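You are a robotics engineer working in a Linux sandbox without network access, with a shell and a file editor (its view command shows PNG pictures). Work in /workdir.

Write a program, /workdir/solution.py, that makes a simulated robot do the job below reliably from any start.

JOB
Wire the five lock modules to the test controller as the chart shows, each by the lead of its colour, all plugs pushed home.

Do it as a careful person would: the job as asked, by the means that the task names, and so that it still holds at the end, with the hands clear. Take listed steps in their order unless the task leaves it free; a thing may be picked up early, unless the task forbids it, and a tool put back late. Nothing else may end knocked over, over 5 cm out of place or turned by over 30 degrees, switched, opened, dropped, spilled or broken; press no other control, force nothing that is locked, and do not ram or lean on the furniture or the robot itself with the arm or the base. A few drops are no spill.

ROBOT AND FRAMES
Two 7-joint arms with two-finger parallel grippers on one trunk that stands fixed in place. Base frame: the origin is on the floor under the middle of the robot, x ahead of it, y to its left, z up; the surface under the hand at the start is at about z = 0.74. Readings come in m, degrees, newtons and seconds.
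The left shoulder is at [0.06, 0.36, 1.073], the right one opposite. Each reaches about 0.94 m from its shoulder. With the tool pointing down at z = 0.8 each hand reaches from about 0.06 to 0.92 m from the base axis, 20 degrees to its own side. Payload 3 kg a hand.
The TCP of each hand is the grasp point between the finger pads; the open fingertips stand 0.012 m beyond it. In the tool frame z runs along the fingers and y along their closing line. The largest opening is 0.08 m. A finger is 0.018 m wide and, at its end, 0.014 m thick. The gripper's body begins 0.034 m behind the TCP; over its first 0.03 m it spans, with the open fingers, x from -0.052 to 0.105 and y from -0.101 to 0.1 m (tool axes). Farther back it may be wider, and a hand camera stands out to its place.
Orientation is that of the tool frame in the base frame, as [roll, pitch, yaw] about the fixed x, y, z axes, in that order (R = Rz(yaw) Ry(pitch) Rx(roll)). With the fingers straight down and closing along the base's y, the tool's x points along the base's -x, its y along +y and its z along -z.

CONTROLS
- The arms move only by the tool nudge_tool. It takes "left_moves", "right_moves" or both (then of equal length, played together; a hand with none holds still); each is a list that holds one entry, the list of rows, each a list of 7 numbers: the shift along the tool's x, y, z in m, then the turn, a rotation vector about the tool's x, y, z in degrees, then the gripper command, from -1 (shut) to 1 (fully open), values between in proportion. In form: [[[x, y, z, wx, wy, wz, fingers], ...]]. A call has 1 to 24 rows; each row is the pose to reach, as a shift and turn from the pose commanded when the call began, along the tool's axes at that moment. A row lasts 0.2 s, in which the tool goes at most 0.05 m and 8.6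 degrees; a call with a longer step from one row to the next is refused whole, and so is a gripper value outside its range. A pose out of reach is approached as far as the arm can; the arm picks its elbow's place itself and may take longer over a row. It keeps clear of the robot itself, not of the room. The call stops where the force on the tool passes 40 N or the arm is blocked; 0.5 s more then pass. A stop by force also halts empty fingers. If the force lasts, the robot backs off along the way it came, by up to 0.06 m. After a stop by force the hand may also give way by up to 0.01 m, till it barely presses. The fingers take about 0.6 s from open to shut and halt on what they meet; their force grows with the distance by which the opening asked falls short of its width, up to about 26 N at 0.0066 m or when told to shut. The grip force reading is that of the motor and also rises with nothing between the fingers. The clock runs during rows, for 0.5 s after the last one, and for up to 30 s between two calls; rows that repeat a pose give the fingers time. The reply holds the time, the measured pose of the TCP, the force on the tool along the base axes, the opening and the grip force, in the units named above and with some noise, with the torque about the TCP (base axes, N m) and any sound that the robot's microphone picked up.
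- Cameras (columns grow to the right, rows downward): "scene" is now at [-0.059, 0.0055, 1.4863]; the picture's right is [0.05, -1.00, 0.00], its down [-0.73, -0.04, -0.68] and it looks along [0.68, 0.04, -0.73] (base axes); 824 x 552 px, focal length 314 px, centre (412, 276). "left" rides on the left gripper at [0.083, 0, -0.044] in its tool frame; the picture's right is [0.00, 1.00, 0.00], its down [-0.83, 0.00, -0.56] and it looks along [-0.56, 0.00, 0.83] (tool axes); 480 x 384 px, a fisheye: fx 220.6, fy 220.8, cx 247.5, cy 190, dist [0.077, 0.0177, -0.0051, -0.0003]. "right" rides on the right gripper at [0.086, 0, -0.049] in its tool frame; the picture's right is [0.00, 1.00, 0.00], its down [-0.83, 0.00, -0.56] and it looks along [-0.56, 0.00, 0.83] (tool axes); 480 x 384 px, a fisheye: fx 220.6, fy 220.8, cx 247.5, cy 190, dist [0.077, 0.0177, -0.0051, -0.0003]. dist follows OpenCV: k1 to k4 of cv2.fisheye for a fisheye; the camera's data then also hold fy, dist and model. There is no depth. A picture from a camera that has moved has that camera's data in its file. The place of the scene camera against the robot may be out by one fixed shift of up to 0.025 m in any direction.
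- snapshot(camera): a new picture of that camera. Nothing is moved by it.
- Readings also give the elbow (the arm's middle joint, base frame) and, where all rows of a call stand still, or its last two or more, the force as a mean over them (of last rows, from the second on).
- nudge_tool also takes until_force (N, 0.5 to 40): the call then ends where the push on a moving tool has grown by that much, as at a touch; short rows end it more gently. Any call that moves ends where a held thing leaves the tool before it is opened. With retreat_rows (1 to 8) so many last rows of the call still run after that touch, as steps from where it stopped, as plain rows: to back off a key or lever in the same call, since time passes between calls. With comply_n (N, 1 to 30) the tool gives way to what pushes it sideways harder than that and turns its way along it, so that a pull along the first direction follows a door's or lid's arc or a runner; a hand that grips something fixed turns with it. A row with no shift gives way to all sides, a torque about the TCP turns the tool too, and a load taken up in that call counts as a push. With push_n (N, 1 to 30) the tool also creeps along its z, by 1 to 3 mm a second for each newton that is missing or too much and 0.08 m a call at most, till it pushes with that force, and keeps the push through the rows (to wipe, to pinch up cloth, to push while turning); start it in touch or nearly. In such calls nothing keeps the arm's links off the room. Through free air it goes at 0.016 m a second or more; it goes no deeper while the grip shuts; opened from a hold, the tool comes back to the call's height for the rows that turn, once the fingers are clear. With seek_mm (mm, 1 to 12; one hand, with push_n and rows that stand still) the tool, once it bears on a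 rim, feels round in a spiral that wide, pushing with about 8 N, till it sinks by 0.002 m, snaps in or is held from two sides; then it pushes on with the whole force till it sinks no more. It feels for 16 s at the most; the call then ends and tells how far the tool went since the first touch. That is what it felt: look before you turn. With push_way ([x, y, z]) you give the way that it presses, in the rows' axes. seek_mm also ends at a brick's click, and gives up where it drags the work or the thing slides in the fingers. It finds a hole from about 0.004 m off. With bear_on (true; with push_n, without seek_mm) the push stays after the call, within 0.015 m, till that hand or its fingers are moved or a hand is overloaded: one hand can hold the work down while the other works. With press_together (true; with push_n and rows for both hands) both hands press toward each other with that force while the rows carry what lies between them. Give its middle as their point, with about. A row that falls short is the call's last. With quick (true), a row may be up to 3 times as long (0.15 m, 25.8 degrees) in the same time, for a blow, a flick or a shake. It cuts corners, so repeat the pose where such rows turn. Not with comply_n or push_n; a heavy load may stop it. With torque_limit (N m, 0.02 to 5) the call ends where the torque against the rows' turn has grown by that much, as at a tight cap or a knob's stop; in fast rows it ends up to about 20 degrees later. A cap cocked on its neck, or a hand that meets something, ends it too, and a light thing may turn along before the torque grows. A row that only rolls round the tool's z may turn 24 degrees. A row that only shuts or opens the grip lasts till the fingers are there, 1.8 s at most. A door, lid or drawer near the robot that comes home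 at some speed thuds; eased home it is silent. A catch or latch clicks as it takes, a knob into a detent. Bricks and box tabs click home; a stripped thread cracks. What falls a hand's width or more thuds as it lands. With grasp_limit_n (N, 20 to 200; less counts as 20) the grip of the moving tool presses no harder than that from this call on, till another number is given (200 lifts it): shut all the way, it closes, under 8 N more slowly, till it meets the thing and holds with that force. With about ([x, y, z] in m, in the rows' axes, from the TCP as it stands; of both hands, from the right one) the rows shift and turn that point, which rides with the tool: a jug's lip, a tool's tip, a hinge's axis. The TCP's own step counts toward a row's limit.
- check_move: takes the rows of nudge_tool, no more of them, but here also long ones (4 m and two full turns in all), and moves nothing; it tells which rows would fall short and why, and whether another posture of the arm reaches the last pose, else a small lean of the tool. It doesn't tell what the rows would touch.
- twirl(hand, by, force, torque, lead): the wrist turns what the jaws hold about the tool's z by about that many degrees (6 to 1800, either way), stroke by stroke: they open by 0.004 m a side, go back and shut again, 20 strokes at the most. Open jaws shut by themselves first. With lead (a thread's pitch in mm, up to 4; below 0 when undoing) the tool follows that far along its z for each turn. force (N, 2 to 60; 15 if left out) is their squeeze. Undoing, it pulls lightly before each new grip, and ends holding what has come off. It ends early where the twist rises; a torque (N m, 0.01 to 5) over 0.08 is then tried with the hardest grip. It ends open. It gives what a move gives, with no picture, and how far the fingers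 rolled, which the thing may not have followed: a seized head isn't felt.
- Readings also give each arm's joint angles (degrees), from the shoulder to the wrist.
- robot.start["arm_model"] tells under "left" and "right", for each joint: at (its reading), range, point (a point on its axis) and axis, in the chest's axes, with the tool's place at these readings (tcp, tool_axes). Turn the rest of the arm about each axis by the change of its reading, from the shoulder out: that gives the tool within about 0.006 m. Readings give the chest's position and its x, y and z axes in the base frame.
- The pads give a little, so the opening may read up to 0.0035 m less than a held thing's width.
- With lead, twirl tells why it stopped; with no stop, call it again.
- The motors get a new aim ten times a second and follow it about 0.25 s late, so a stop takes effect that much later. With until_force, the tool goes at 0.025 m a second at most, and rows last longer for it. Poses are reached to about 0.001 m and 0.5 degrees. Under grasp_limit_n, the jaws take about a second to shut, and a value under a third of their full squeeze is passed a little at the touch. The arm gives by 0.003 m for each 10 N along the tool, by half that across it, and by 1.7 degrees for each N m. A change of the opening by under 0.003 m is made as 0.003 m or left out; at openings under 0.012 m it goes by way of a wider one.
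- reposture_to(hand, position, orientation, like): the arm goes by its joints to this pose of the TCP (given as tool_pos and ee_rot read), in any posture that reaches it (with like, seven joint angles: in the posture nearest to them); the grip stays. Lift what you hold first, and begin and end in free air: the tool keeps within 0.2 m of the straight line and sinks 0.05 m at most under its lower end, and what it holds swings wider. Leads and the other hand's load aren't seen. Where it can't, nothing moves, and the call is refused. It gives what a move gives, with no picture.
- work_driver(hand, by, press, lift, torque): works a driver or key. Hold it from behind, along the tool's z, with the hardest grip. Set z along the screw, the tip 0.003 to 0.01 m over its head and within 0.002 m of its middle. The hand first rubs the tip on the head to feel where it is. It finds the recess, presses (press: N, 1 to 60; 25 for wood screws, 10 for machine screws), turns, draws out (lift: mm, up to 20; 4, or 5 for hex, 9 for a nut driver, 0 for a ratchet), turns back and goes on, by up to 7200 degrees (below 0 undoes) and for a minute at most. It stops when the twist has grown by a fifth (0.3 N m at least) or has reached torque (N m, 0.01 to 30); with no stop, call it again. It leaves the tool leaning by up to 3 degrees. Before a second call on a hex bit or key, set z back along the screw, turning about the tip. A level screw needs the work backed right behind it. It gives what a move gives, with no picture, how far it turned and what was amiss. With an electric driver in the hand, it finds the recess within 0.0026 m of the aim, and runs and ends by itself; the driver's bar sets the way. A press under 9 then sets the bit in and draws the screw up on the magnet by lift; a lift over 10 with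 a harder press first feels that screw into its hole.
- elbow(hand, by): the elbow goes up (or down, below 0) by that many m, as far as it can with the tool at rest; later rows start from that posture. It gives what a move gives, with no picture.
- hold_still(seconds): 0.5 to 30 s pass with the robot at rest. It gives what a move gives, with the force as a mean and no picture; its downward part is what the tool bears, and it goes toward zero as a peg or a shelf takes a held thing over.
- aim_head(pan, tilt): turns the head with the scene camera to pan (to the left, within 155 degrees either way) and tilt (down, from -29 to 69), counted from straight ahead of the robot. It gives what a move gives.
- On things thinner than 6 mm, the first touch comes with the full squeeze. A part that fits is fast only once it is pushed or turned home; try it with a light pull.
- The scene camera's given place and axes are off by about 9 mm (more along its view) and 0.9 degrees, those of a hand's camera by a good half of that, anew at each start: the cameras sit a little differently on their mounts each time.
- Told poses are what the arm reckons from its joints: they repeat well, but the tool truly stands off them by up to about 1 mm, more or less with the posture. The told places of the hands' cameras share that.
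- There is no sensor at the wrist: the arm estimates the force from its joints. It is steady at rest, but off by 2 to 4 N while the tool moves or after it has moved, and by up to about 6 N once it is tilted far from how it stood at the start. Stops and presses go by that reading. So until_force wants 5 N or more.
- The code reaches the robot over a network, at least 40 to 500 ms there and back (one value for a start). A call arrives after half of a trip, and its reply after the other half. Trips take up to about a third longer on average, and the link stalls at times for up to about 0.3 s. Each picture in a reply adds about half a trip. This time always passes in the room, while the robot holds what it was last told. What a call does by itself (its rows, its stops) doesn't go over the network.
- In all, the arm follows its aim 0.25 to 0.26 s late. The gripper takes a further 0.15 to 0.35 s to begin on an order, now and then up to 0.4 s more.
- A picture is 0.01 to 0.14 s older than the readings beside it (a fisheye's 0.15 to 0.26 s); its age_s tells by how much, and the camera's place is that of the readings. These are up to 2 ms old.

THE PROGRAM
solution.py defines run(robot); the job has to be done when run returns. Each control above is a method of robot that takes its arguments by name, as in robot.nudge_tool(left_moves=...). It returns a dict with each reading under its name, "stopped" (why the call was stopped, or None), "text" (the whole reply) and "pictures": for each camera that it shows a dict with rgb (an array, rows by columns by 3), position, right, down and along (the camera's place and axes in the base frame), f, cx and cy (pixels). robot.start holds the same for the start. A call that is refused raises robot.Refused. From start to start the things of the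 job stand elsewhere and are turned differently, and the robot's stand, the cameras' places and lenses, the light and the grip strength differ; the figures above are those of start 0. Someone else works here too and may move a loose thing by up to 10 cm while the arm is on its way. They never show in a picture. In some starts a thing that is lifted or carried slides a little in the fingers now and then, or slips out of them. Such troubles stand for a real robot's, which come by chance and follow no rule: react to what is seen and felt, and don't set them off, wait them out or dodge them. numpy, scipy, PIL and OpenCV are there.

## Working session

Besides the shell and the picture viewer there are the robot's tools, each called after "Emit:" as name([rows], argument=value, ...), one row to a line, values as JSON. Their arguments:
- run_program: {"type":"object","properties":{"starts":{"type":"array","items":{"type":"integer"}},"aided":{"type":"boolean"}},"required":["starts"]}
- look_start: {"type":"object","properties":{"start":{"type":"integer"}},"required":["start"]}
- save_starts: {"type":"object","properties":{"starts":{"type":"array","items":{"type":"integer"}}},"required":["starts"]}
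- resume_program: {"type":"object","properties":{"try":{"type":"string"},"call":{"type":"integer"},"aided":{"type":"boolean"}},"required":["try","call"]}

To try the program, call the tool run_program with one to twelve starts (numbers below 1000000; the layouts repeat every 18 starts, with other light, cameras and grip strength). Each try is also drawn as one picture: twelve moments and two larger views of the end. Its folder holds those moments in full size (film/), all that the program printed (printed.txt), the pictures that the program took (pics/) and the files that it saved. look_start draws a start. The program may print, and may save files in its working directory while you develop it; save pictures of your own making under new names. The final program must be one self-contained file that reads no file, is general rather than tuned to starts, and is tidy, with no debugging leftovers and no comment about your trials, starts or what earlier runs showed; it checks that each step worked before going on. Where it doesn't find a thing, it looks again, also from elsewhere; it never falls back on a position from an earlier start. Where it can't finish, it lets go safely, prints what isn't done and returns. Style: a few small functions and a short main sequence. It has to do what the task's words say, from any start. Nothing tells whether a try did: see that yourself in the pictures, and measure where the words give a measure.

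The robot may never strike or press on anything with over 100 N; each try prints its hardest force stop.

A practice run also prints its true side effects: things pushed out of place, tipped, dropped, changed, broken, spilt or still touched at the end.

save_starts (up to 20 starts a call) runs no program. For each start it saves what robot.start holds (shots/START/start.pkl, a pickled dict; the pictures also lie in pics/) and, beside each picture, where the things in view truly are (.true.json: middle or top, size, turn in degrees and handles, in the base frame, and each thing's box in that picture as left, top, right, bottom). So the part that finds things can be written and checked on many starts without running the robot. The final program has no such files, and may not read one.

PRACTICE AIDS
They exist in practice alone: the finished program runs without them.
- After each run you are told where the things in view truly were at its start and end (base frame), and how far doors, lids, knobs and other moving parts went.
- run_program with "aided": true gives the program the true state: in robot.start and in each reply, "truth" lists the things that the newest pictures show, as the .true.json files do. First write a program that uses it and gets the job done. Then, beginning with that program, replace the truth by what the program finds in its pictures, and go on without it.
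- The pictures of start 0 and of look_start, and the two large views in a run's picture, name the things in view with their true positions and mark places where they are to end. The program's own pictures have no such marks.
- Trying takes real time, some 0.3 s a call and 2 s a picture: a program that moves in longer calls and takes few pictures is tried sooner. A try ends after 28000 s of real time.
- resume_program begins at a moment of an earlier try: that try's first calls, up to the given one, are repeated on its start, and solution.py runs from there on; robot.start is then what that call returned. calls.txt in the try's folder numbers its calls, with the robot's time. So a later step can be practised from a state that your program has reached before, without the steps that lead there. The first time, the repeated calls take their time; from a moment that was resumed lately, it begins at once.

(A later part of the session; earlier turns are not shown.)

View /workdir/v/a.png

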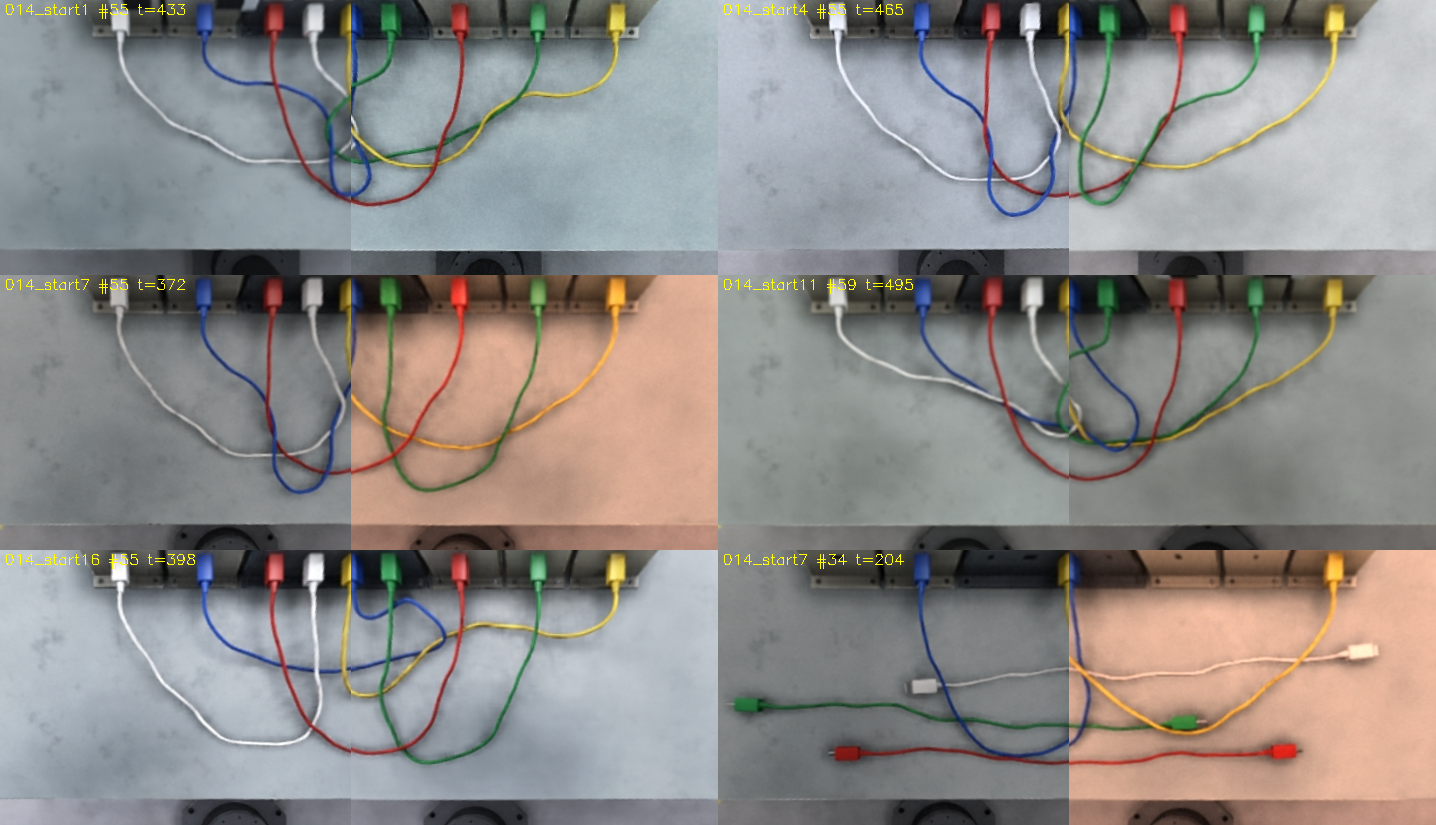

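```bash
cd /workdir && cat build.sh && wc -l src/* && cat src/a_geo.py src/b_rig.py src/c_cell.py
```

```text
cd /workdir && cat src/[a-y]_*.py src/dev.py src/z_run.py > solution.py && python3 -m pyflakes solution.py 2>/dev/null; python3 -c "import ast;ast.parse(open('solution.py').read())"
  141 src/a_geo.py
   70 src/b_rig.py
  131 src/c_cell.py
  105 src/d_cal.py
   83 src/dev.py
  123 src/e_see.py
  177 src/f_plan.py
  189 src/g_do.py
   16 src/z_run.py
 1035 total
"""Wires the five lock modules to the test controller.

Work is planned in the bench frame: its origin lies on the table under the controller's middle
socket, x runs into the sockets, y to the left, z up. Lengths are in m, angles in degrees.
"""
import functools
import itertools
import time
from collections import Counter, namedtuple

import cv2
import numpy as np
from scipy import ndimage
from scipy.optimize import least_squares
from scipy.spatial.transform import Rotation

HANDS = {"left": 1, "right": -1}
TABLE_Z, TABLE_EDGE = 0.74, -0.272

# The rig. Cases: (y of the middle, half width, height). Sockets: (y, kind).
CASES = {"FINGER": (0.248, 0.041, 0.065), "KEYPAD": (0.158, 0.042, 0.065),
         "controller": (0.0, 0.110, 0.069), "MOTOR": (-0.1577, 0.041, 0.065),
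         "DOOR": (-0.2407, 0.034, 0.065), "POWER": (-0.3236, 0.041, 0.065)}
SOCKETS = {"FINGER": (0.248, "flat"), "KEYPAD": (0.158, "flat"), "J1": (0.084, "barrel"),
           "J2": (0.042, "flat"), "J3": (0.0, "barrel"), "J4": (-0.042, "flat"),
           "J5": (-0.084, "jack"), "MOTOR": (-0.1577, "barrel"), "DOOR": (-0.2407, "jack"),
           "POWER": (-0.3236, "barrel")}
SOCKET_Z = 0.036
OPENING = {"flat": (0.0135, 0.0055), "barrel": (0.0065, 0.0065), "jack": (0.0047, 0.0047)}
PIN = {"flat": 0.008, "barrel": 0.009, "jack": 0.013}
BODY = np.array([0.027, 0.016, 0.012])

# The chart: each lead's two sockets, the left one first.
WIRING = {"white": ("FINGER", "J2"), "red": ("J1", "MOTOR"), "blue": ("KEYPAD", "J4"),
          "green": ("J5", "DOOR"), "yellow": ("J3", "POWER")}
COLOUR = {name: colour for colour, names in WIRING.items() for name in names}


# ---------------------------------------------------------------- geometry

def frame(position=(0, 0, 0), heading=0.0, pitch=0.0, roll=0.0):
    """A 4x4 pose; a positive pitch raises its x axis."""
    pose = np.eye(4)
    pose[:3, :3] = Rotation.from_euler("xyz", [roll, -pitch, heading], degrees=True).as_matrix()
    pose[:3, 3] = position
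    return pose


def angles(pose):
    """Heading, pitch and roll, as frame() takes them."""
    roll, pitch, heading = Rotation.from_matrix(pose[:3, :3]).as_euler("xyz", degrees=True)
    return np.array([heading, -pitch, roll])


def carry(pose, points):
    return np.asarray(points, float) @ pose[:3, :3].T + pose[:3, 3]


def wrap(angle):
    return (angle + 180.0) % 360.0 - 180.0


def grid(*axes):
    return np.stack(np.meshgrid(*axes, indexing="ij"), -1)


def flat(xs, ys, z):
    return grid(xs, ys, [z])[:, :, 0]


def raised(pose, height):
    return frame((0, 0, height)) @ pose


def at_height(pose, z):
    return raised(pose, z - pose[2, 3])


def apart(a, b):
    return np.linalg.norm(a[:2, 3] - b[:2, 3])


def socket_at(name):
    return np.array([0.0, SOCKETS[name][0], SOCKET_Z])


inv = np.linalg.inv


class View:
    """A picture together with the pose of its camera."""

    def __init__(self, picture, pose):
        self.picture, self.pose = picture, pose
        self.rgb = picture["rgb"].astype(np.float32)
        self.centre = np.array([picture["cx"], picture["cy"]])
        self.focal = np.array([picture["f"], picture.get("fy", picture["f"])])

    def pixels(self, points, pose=None):
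        p = carry(inv(self.pose if pose is None else pose), points)
        if "dist" not in self.picture:
            return self.centre + self.focal * p[..., :2] / p[..., 2:]
        r = np.hypot(p[..., :1], p[..., 1:2]) + 1e-12
        t = np.arctan2(r, p[..., 2:])
        bent = t * np.polyval([*self.picture["dist"][::-1], 1.0], t * t)
        return self.centre + self.focal * p[..., :2] / r * bent

    def sample(self, points, image=None):
        """What the picture shows at a 2-D array of points."""
        uv = self.pixels(points).astype(np.float32)
        return cv2.remap(self.rgb if image is None else image, uv, None, cv2.INTER_LINEAR)

    def colours(self):
        """How strongly each pixel shows each lead's colour; a plug's top reaches about 1."""
        table = self.sample(flat(np.arange(-0.25, -0.03, 0.005), self.pose[1, 3] + np.arange(-0.15, 0.15, 0.005), 0))
        table = np.median(table[table.max(2) > 20], 0)
        rgb, headroom = self.rgb / table, np.clip(0.6 * (250 / table.min() - 1), 0.15, 0.3)
        grey = rgb.mean(2)
        plain = np.where((np.ptp(rgb, axis=2) < 0.25 * grey) & (grey > 0.6), grey, 1.0)
        rgb = rgb * 128 / cv2.medianBlur(np.minimum(plain * 128, 255).astype(np.uint8), 81)[..., None]
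        r, g, b = np.moveaxis(rgb, 2, 0)
        maps = {"red": (r - np.maximum(g, b)) / 0.8, "green": (g - np.maximum(r, b)) / 0.4,
                "blue": (b - np.maximum(r, g)) / 0.5, "yellow": (np.minimum(r, g) - b) / 0.7}
        maps = {colour: np.clip(m, 0, 1.3) for colour, m in maps.items()}
        unclipped = np.where(self.rgb > 245, rgb.max(2, keepdims=True), rgb)
        white = np.clip((unclipped.min(2) - 1) / headroom, -0.15, 1)
        return {**maps, "white": np.where(sum(maps.values()) > 0.25, np.float32(-0.15), white)}


def told_pose(picture):
    pose = np.eye(4)
    axes = np.column_stack([picture[k] for k in ("right", "down", "along")])
    pose[:3, :3] = Rotation.from_matrix(axes).as_matrix()
    pose[:3, 3] = picture["position"]
    return pose


class GiveUp(Exception):
    """The job can't be finished."""


# ---------------------------------------------------------------- finding the rig

def rig_pattern(step):
    """Points on and round the rig, with the brightness and warmth that they should show."""
    rows = []
    for y in np.arange(-0.40, 0.33, step):
        case = next((n for n, (mid, half, _) in CASES.items() if abs(y - mid) < half), None)
        beside = not -0.366 < y < 0.29
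        label = case == "controller" and abs((y + 0.021) % 0.042 - 0.021) < 0.015
        if beside:
            rows += [(x, y, 0.0, 0.6, 0.0) for x in (-0.02, 0.0, 0.02)]
            continue
        top = CASES[case][2] if case else 0.065
        front, lid, warm = {None: (0.15, 0.3, 0.0), "controller": (0.25, 0.5, -1.0)}.get(case, (0.45, 0.8, 1.0))
        rows += [(-0.022, y, 0.0, 0.6, 0.0)]
        rows += [(0.0, y, z, front, warm) for z in (0.012, 0.024, 0.043)]
        rows += [(0.0, y, 0.055, *((0.45, 0.0) if label else (front, warm))),
                 (0.013, y, top, *((0.85, 0.0) if label else (lid, warm))), (0.023, y, top, lid, warm)]
        if case in ("KEYPAD", "POWER") and abs(y - CASES[case][0]) < 0.032:
            rows += [(0.044, y, z, 0.1, 0.0) for z in (0.10, 0.13)] if case == "KEYPAD" else [(0.025, y, 0.077, 0.1, 0.0)]
    rows = np.array(rows)
    return rows[:, :3], rows[:, 3:]


def match_rig(view, xs, ys, headings, step):
    """The place (x, y, heading) among the given ones where the view looks most like the rig."""
    points, wanted = rig_pattern(step)
    rgb = cv2.GaussianBlur(view.rgb, (0, 0), 0.8) + 8
    warmth = np.log(rgb[..., 0] / rgb[..., 2])
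    looks = np.dstack([np.log(rgb.mean(2)), np.clip(warmth - np.median(warmth), -0.2, 0.2)])
    wanted = (wanted - wanted.mean(0)) / wanted.std(0)
    shifts = grid(xs, ys, [TABLE_Z]).reshape(-1, 1, 3)
    best = (-1.0, None)
    for heading in headings:
        seen = view.sample(shifts + carry(frame(heading=heading), points), looks)
        seen -= seen.mean(1, keepdims=True)
        score = ((seen * wanted).mean(1) / (seen.std(1) + 0.02)).mean(1)
        k = score.argmax()
        best = max(best, (score[k], (*shifts[k, 0, :2], heading)), key=lambda b: b[0])
    return best[0], np.array(best[1])


def rig_in_scene(view):
    _, (x, y, heading) = match_rig(view, np.arange(0.45, 0.95, 0.012), np.arange(-0.35, 0.35, 0.012),
                                   np.arange(-30, 31, 3.0), 0.014)
    near = np.arange(-0.016, 0.017, 0.002)
    return match_rig(view, x + near, y + near, heading + np.arange(-3, 3.1, 0.5), 0.005)


def rig_from_hand(view):
    """The shift and turn of the bench frame that puts the near sockets on dark spots, or None."""
    light, eye = np.log(cv2.GaussianBlur(view.rgb.mean(2), (0, 0), 0.6) + 4), view.pose[:3, 3]
    ring = [(0, 0, 0), (0, 0.01, 0), (0, -0.01, 0), *grid([0], [-0.007, 0, 0.007], [-0.007, 0.007]).reshape(-1, 3)]
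    points = np.array([socket_at(name) + ring for name in SOCKETS if faces(view, name)])
    shifts = grid(np.arange(-0.055, 0.055, 0.0015), np.arange(-0.055, 0.055, 0.0015), [0]).reshape(-1, 1, 3)
    best, found = 0.55, None
    for heading in np.arange(-4, 4.1, 0.5):
        turn = frame((0, eye[1], 0), heading) @ frame((0, -eye[1], 0))
        seen = view.sample(carry(turn, points.reshape(-1, 3) + shifts), light).reshape(len(shifts), len(points), -1)
        score = np.tanh(np.maximum(seen[..., 1:].min(2) - seen[..., 0], 0) / 0.35).mean(1)
        if score.max() > best:
            best, found = score.max(), turn @ frame(shifts[score.argmax(), 0])
    dbg("hand rig", best)
    return found


def faces(view, name):
    way = socket_at(name) - view.pose[:3, 3]
    return abs(way[1]) < 0.95 * way[0]

# ---------------------------------------------------------------- the robot

TURN_OVER = np.diag([-1.0, 1.0, -1.0, 1.0])


class Cell:
    """The robot in the bench frame. A hand's pose has its origin at the TCP, x pointing away
    from the camera, y along the closing line and z from the fingers up to the wrist."""

    def __init__(self, robot):
        self.robot, self.state = robot, robot.start
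        self.bench = {hand: frame((0, 0, TABLE_Z)) for hand in HANDS}
        self.lens_fix = {hand: np.eye(4) for hand in HANDS}
        self.fingers = {hand: 0.08 for hand in HANDS}
        self.sounds = ""

    def call(self, control, **arguments):
        reply = getattr(self.robot, control)(**arguments)
        self.sounds += str(reply.get("heard", ""))
        self.state = {**self.state, **reply}
        return not reply.get("stopped")

    def heard(self, sound):
        """Whether that sound came up since it was last asked about."""
        before, self.sounds = self.sounds, self.sounds.replace(sound, "")
        return sound in before

    def pose(self, hand):
        tool = np.eye(4)
        tool[:3, :3] = Rotation.from_euler("xyz", self.state[hand + "_ee_rot"], degrees=True).as_matrix()
        tool[:3, 3] = self.state[hand + "_tool_pos"]
        return inv(self.bench[hand]) @ tool @ TURN_OVER

    def is_at(self, hand, pose):
        miss = inv(pose) @ self.pose(hand)
        return np.linalg.norm(miss[:3, 3]) < 0.005 and np.linalg.norm(angles(miss)) < 4

    def width(self, hand):
        return self.state[hand + "_grip_width"]

    def holds(self, hand):
        return self.fingers[hand] == 0 and self.width(hand) > 0.008

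    def rows(self, steps):
        """The arguments of a call; steps holds each moving hand's poses relative to its present one."""
        def row(hand, step):
            step = TURN_OVER @ step @ TURN_OVER
            turn = Rotation.from_matrix(step[:3, :3]).as_rotvec(degrees=True)
            return [*step[:3, 3].tolist(), *turn.tolist(), self.fingers[hand] / 0.04 - 1]

        return {hand + "_moves": [[row(hand, step) for step in poses]] for hand, poses in steps.items()}

    def in_step(self, paths, step, turn_step):
        """Equally many poses for each hand, from where it is through its list of poses."""
        rows = {hand: rows_along([self.pose(hand), *path], step, turn_step) for hand, path in paths.items()}
        count = max(map(len, rows.values()))
        return {hand: [r[k * len(r) // count] for k in range(count)] for hand, r in rows.items()}, count

    def can_follow(self, paths):
        rows, _ = self.in_step(paths, 0.3, 40)
        reply = self.robot.check_move(**self.rows({hand: inv(self.pose(hand)) @ r for hand, r in rows.items()}))
        dbg_can(reply)
        return "would fall short" not in reply["text"]

    def move(self, paths, step=0.045, **options):
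        """Takes each hand through its list of poses; whether they all arrived."""
        rows, count = self.in_step(paths, step, 8)
        ends = {hand: self.pose(hand) for hand in paths}
        for k in range(0, count, 24):
            steps = {hand: inv(ends[hand]) @ r[k:k + 24] for hand, r in rows.items()}
            ends = {hand: r[k:k + 24][-1] for hand, r in rows.items()}
            if not (self.call("nudge_tool", **self.rows(steps), **options) and all(map(self.is_at, ends, ends.values()))):
                dbg_short(self, ends)
                return False
        return True

    def push(self, hand, force, seconds, **options):
        """Presses toward the rig."""
        way = (self.pose(hand) @ TURN_OVER)[0, :3].tolist()
        self.call("nudge_tool", **self.rows({hand: [np.eye(4)] * round(seconds / 0.2)}), push_n=force, push_way=way, **options)

    def grip(self, hand, opening):
        self.fingers[hand] = opening
        self.call("nudge_tool", **self.rows({hand: [np.eye(4)]}))
        return self.width(hand)

    def unwind(self, hand):
        """Brings the arm back to the posture that it began in, high over its side of the table."""
        rest = frame((-0.16, 0.36 * HANDS[hand], 0.3), 0, -15)
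        self.move({hand: [at_height(self.pose(hand), 0.3)]})
        tool = self.bench[hand] @ rest @ TURN_OVER
        dbg("unwind", hand, np.round(self.state[hand + "_joint angles"]).astype(int))
        try:
            self.call("reposture_to", hand=hand, position=tool[:3, 3].tolist(), like=self.robot.start[hand + "_joint angles"],
                      orientation=Rotation.from_matrix(tool[:3, :3]).as_euler("xyz", degrees=True).tolist())
        except self.robot.Refused:
            dbg("unwind refused", hand)
            self.move({hand: [rest]})

    def windup(self, hand):
        return np.abs(self.state[hand + "_joint angles"])[[2, 4]].max()

    def travel(self, poses, windup=100):
        """Takes both empty hands to poses in free air, if need be from a fresh posture."""
        paths = {hand: [pose] for hand, pose in poses.items()}
        arrived = max(map(self.windup, HANDS)) < 110 and self.move(paths)
        wound = [hand for hand in HANDS if not arrived or self.windup(hand) > windup]
        for hand in wound:
            self.unwind(hand)
        return not wound or self.move(paths)

    def look(self, hand):
        """A picture from a hand's camera, once the picture has caught up with the arm."""
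        time.sleep(0.25)
        self.call("snapshot", camera=hand)
        picture = self.state["pictures"][hand]
        return View(picture, self.camera(hand, picture))

    def camera(self, hand, picture):
        return inv(self.bench[hand]) @ told_pose(picture) @ self.lens_fix[hand]


def rows_along(poses, step, turn_step):
    """Poses in straight lines through the given ones; the heading never passes through 180."""
    rows = []
    for a, b in zip(poses, poses[1:]):
        shift, turn = b[:3, 3] - a[:3, 3], angles(b) - angles(a)
        count = int(max(np.linalg.norm(shift) / step, np.linalg.norm(turn) / turn_step)) + 1
        rows += [frame(a[:3, 3] + shift * k, *(angles(a) + turn * k)) for k in np.arange(1, count + 1) / count]
    return rows
```

```bash
cd /workdir && cat src/d_cal.py src/e_see.py
```

```text
# ---------------------------------------------------------------- calibration

def pad_points(cell, hand):
    y = cell.width(hand) / 2 + 0.0055
    return carry(cell.pose(hand), [[0.0007, y, -0.003], [0.0007, -y, -0.003]])


def find_pads(views, expected):
    """The pixels of the two pads, which alone are black in all the views, or None."""
    light = cv2.GaussianBlur(np.max([view.rgb.max(2) for view in views], 0), (0, 0), 0.7)
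    found = []
    for u, v in views[-1].pixels(expected).astype(int):
        window = light[v - 55:v + 55, u - 45:u + 45]
        dark = np.percentile(window, 4)
        mask = ndimage.binary_opening(window < dark + 0.33 * (np.median(window) - dark), np.ones((3, 3)))
        blobs, _ = ndimage.label(mask)
        sizes = np.bincount(blobs[mask], minlength=2)
        if not 650 < sizes.max() < 2200:
            return None
        found.append(np.array(ndimage.center_of_mass(blobs == sizes.argmax()))[::-1] + (u - 45, v - 55))
    return np.array(found)


def find_socket(view, name, reach=0.007):
    """The middle of an empty socket, in the plane of the rig's face, or None."""
    res, (width, height) = 0.0002, OPENING[SOCKETS[name][1]]
    points = socket_at(name) + grid([0.0], *(np.arange(-n, n + 1) * res for n in (
        round((reach + width / 2 + 0.002) / res), round((reach + height / 2 + 0.002) / res))))[0]
    light = np.log(view.sample(points).mean(2) + 4)
    model = np.zeros((round(width / res) + 20 | 1, round(height / res) + 20 | 1), np.float32)
    model[10:-10, 10:-10] = -1
    if SOCKETS[name][1] != "flat":
        model[np.linalg.norm(np.indices(model.shape) - len(model) // 2, axis=0) * res > width / 2] = 0
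    match = cv2.matchTemplate(light, cv2.GaussianBlur(model, (0, 0), 2.5), cv2.TM_CCOEFF_NORMED)
    i, j = np.unravel_index(match.argmax(), match.shape)
    if match[i, j] < 0.65 or not (0 < i < match.shape[0] - 1 and 0 < j < match.shape[1] - 1):
        return None
    return points[i + model.shape[0] // 2, j + model.shape[1] // 2]


def sockets_seen(view):
    """(view, name, pixel) of the empty sockets that are near and face the camera."""
    points = {name: find_socket(view, name) for name in SOCKETS if faces(view, name)}
    return [(view, name, view.pixels(point)) for name, point in points.items() if point is not None]


def adjust(cell, hand, pads, sockets):
    """Fits the camera's seat and the bench frame to the sightings; gives the error in pixels.

    pads is (view, base-frame points, pixels); sockets holds (view, name, pixel).
    """
    def misses(p):
        fix, bench = frame(p[:3], *p[3:6]), frame(p[6:9], p[9])
        view, points, pixels = pads
        errors = [view.pixels(points, told_pose(view.picture) @ fix) - pixels]
        errors += [v.pixels(carry(bench, socket_at(name)), told_pose(v.picture) @ fix) - pixel
                   for v, name, pixel in sockets]
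        priors = [p[:3] / 0.02, p[3:6] / 0.5, (p[6:] - start[6:]) / [1, 1, np.inf, 100], [(p[8] - TABLE_Z) / 0.0012]]
        return np.concatenate([np.vstack(errors).ravel() / 0.5, *priors])

    start = np.concatenate([np.zeros(6), cell.bench[hand][:3, 3], angles(cell.bench[hand])[:1]])
    fit = least_squares(misses, start, loss="soft_l1", f_scale=2.0, x_scale=[0.002] * 3 + [1] * 3 + [0.002] * 3 + [1])
    cell.lens_fix[hand], cell.bench[hand] = frame(fit.x[:3], *fit.x[3:6]), frame(fit.x[6:9], fit.x[9])
    return 0.5 * np.median(np.abs(fit.fun[:-11]))


def sight_pads(cell):
    """Each hand's pads as its camera shows them over several spots of the table."""
    views, pads = {hand: [] for hand in HANDS}, {}
    for x, y in ((-0.22, 0.22), (-0.17, 0.30), (-0.20, 0.38), (-0.15, 0.42)):
        cell.move({hand: [frame((x, side * y, 0.075), 0, -15)] for hand, side in HANDS.items()})
        for hand in HANDS:
            views[hand].append(cell.look(hand))
            points = pad_points(cell, hand)
            pixels = find_pads(views[hand], points)
            if len(views[hand]) > 1 and pixels is not None:
                pads[hand] = views[hand][-1], carry(cell.bench[hand], points), pixels
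        if len(pads) == 2:
            return pads
    raise GiveUp("the cameras can't be calibrated")


def calibrate(cell):
    """Finds the rig, and where each hand's camera truly sits, from its pads and the sockets."""
    picture = cell.state["pictures"]["scene"]
    score, (x, y, heading) = rig_in_scene(View(picture, told_pose(picture)))
    dbg("scene", score, x, y, heading)
    cell.bench = {hand: frame((x, y, TABLE_Z), heading) for hand in HANDS}
    pads, sockets = sight_pads(cell), {hand: [] for hand in HANDS}
    for hand in HANDS:
        adjust(cell, hand, pads[hand], [])
    for x, z, *ys in ((-0.11, 0.115, 0.14, -0.16), (-0.065, 0.075, 0.02, -0.26), (-0.065, 0.075, 0.21, -0.06)):
        cell.move({hand: [frame((x, y, z), 0, 27)] for hand, y in zip(HANDS, ys)})
        for hand in HANDS:
            view = cell.look(hand)
            if not sockets[hand]:
                correction = rig_from_hand(view)
                if correction is None:
                    continue
                cell.bench[hand] = cell.bench[hand] @ correction
                view.pose = cell.camera(hand, view.picture)
            sockets[hand] += sockets_seen(view)
            error = adjust(cell, hand, pads[hand], sockets[hand])
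            dbg("cal", hand, len(sockets[hand]), error, cell.lens_fix[hand][:3, 3] * 1000, angles(cell.lens_fix[hand]), cell.bench[hand][:3, 3] * 1000, angles(cell.bench[hand])[0])


# ---------------------------------------------------------------- seeing the plugs

Plug = namedtuple("Plug", "colour pose view score socket", defaults=[None])


@functools.cache
def top_kernel(res, heading, width):
    """A filter that answers to a plug's top face: strong inside, and weaker just outside."""
    span = np.arange(-round(0.021 / res), round(0.021 / res) + 1) * res
    local = np.abs(carry(frame(heading=-heading), flat(span, span, 0))[..., :2]) - (BODY[0] / 2, width / 2)

    def within(x, y):
        return np.clip(((x, y) - local) / res + 0.5, 0, 1).prod(2)

    body, w = within(0, 0), 0.003
    parts = [(0.5, body), (0.5, body - within(-w, 0)), (0.5, body - within(0, -w)),
             (-0.5, within(w, 0) - body), (-0.5, within(0, w) - body)]
    return sum(weight * part / part.sum() for weight, part in parts).astype(np.float32)


def cable_behind(view, colour, pose):
    """How plainly a cable of that colour leaves the plug's rear."""
    strip = carry(pose, flat(-np.arange(0.016, 0.046, 0.001), np.arange(-0.015, 0.0151, 0.001), -0.001))
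    seen = view.sample(strip, view.colours[colour])
    return (seen[:, 5:-5] - np.maximum(seen[:, :-10], seen[:, 10:])).max(1).mean()


def distinct(plugs):
    """The plainest plugs first, without repeated sightings."""
    plugs = sorted(plugs, key=lambda plug: -plug.score)
    return [a for k, a in enumerate(plugs) if all(apart(a.pose, b.pose) > 0.016 for b in plugs[:k])]


def find_plugs(view, colour, xs, ys, res):
    """The plugs of a colour that lie on the table, flat or on their side, within those bounds."""
    found = []
    for width, height in (BODY[1:], BODY[:0:-1]):
        points = flat(np.arange(*xs, res), np.arange(*ys, res), height - 0.0005)
        x, y = points[..., 0], points[..., 1]
        on_table = (x > TABLE_EDGE) & ((x < -0.006) | (y > 0.295) | (y < -0.371))
        seen = view.sample(points, view.colours[colour]) * on_table
        scores = np.array([cv2.filter2D(seen, -1, top_kernel(res, heading, width), borderType=cv2.BORDER_CONSTANT)
                           for heading in range(0, 180, 10)])
        best = scores.max(0)
        while best.max() > (0.7 if colour == "white" else 0.55):
            i, j = np.unravel_index(best.argmax(), best.shape)
            k = scores[:, i, j].argmax()
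            before, peak, after = scores[[k - 1, k, (k + 1) % 18], i, j]
            heading = 10 * k + 5 * (before - after) / (before - 2 * peak + after - 1e-9)
            pose = max((frame((*points[i, j, :2], height / 2), heading + turn) for turn in (0, 180)),
                       key=lambda pose: cable_behind(view, colour, pose))
            found.append(Plug(colour, pose, view, peak))
            best[np.linalg.norm(points - points[i, j], axis=2) < 0.02] = 0
    return distinct(found)


def shows_plug_in(view, name):
    """How plainly a plug of the right colour sticks in that socket."""
    top = socket_at(name) + flat(np.arange(-0.022, -0.005, 0.002), np.arange(-0.005, 0.0051, 0.002), BODY[2] / 2)
    return np.median(view.sample(top, view.colours[COLOUR[name]]))


def loose_ends(views, colour, filled):
    """The loose plugs of a lead, each with the empty socket that it is meant for."""
    sockets = [name for name in WIRING[colour] if name not in filled]
    seated = [frame(socket_at(name) - (0.015, 0, 0)) for name in WIRING[colour] if name in filled]
    seen = distinct(plug for view, ys in zip(views, ((-0.06, 0.55), (-0.55, 0.02))) if sockets
                    for plug in find_plugs(view, colour, (-0.3, 0.04), ys, 0.0015)
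                    if all(apart(plug.pose, pose) > 0.03 for pose in seated))
    seen = sorted(seen[:len(sockets)], key=lambda plug: -plug.pose[1, 3])
    if len(seen) == 1 and seen[0].pose[1, 3] < -0.04:
        sockets = sockets[-1:]
    return [plug._replace(socket=name) for plug, name in zip(seen, sockets)]


def survey(cell, job):
    """Finds out which sockets have a plug in them and where the loose plugs lie; after a miss it
    looks from elsewhere. A plug that snapped in counts as home till one pops out, or till the last look."""
    x, y, z = ((-0.10, 0.20, 0.21), (-0.13, 0.30, 0.18), (-0.10, 0.16, 0.17))[job.misses % 3]
    cell.fingers = dict.fromkeys(HANDS, SIDE_OPENING)
    cell.travel({hand: frame((x, side * y - 0.02, z), 0, -15) for hand, side in HANDS.items()}, windup=40)
    views = [cell.look(hand) for hand in HANDS]
    job.filled = {name for name in SOCKETS if max(shows_plug_in(view, name) for view in views) > 0.25}
    if cell.heard("pop"):
        job.home = set()
    elif len(job.home) == len(SOCKETS):
        job.home &= job.filled
    job.filled |= job.home
    job.loose = [plug for colour in WIRING for plug in loose_ends(views, colour, job.filled)]
    for colour in {plug.colour for plug in job.loose}:
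        job.rows.setdefault(colour, np.mean([plug.pose[0, 3] for plug in job.ends(colour)]))
    dbg_survey(cell, job.loose, job.filled, views)


def clutter(plug, points):
    """Whether another lead shows at each of these points."""
    others = [m > 0.35 for colour, m in plug.view.colours.items() if colour != plug.colour]
    return plug.view.sample(points, np.any(others, 0).astype(np.float32))


def fit_held(view, colour, pose, height):
    """The held plug's pose, raised and pitched from the given one so that it fits the two edges that
    lie across the picture: the front of its top and the foot of its rear face."""
    def drop(points, image):
        below, above = (view.sample(points + (0, 0, dz), image).mean(0) for dz in (-0.0005, 0.0005))
        return (below - above) / (np.abs(below) + np.abs(above) + 40)

    rgb = cv2.GaussianBlur(view.rgb, (0, 0), 0.6)
    r, g, b = np.moveaxis(rgb, 2, 0)
    across = np.array([-0.7, -0.6, -0.5, 0.5, 0.6, 0.7]) * (BODY[1:].sum() - height) / 2
    rear = np.median(view.sample(carry(pose, grid([-BODY[0] / 2], across, [-0.002, 0, 0.002])[0]), rgb), (0, 1))
    tint = {"red": r - g, "green": g - r, "blue": b - r, "yellow": r - b, "white": b}[colour]
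    unlike = np.abs(rgb - rear).sum(2) * UW if colour in UC else -tint
    lifts, pitches, scores = np.arange(-0.008, 0.008, 0.0002), np.arange(-20, 21), []
    for pitch in pitches:
        front, foot = (carry(pose @ frame(pitch=pitch), flat([end * (BODY[0] / 2 - 0.0004)], across, end * (height / 2 + 0.0006)))
                       .reshape(-1, 1, 3) + np.outer(lifts, pose[:3, 2]) for end in (1, -1))
        scores.append(drop(front, tint) + 0.7 * drop(foot, unlike) - 7 * np.abs(lifts) - 0.0025 * abs(pitch))
    i, j = np.unravel_index(np.argmax(scores), np.shape(scores))
    return pose @ frame((0, 0, lifts[j]), 0, pitches[i])
UW, UC = 1, ["white"]
```

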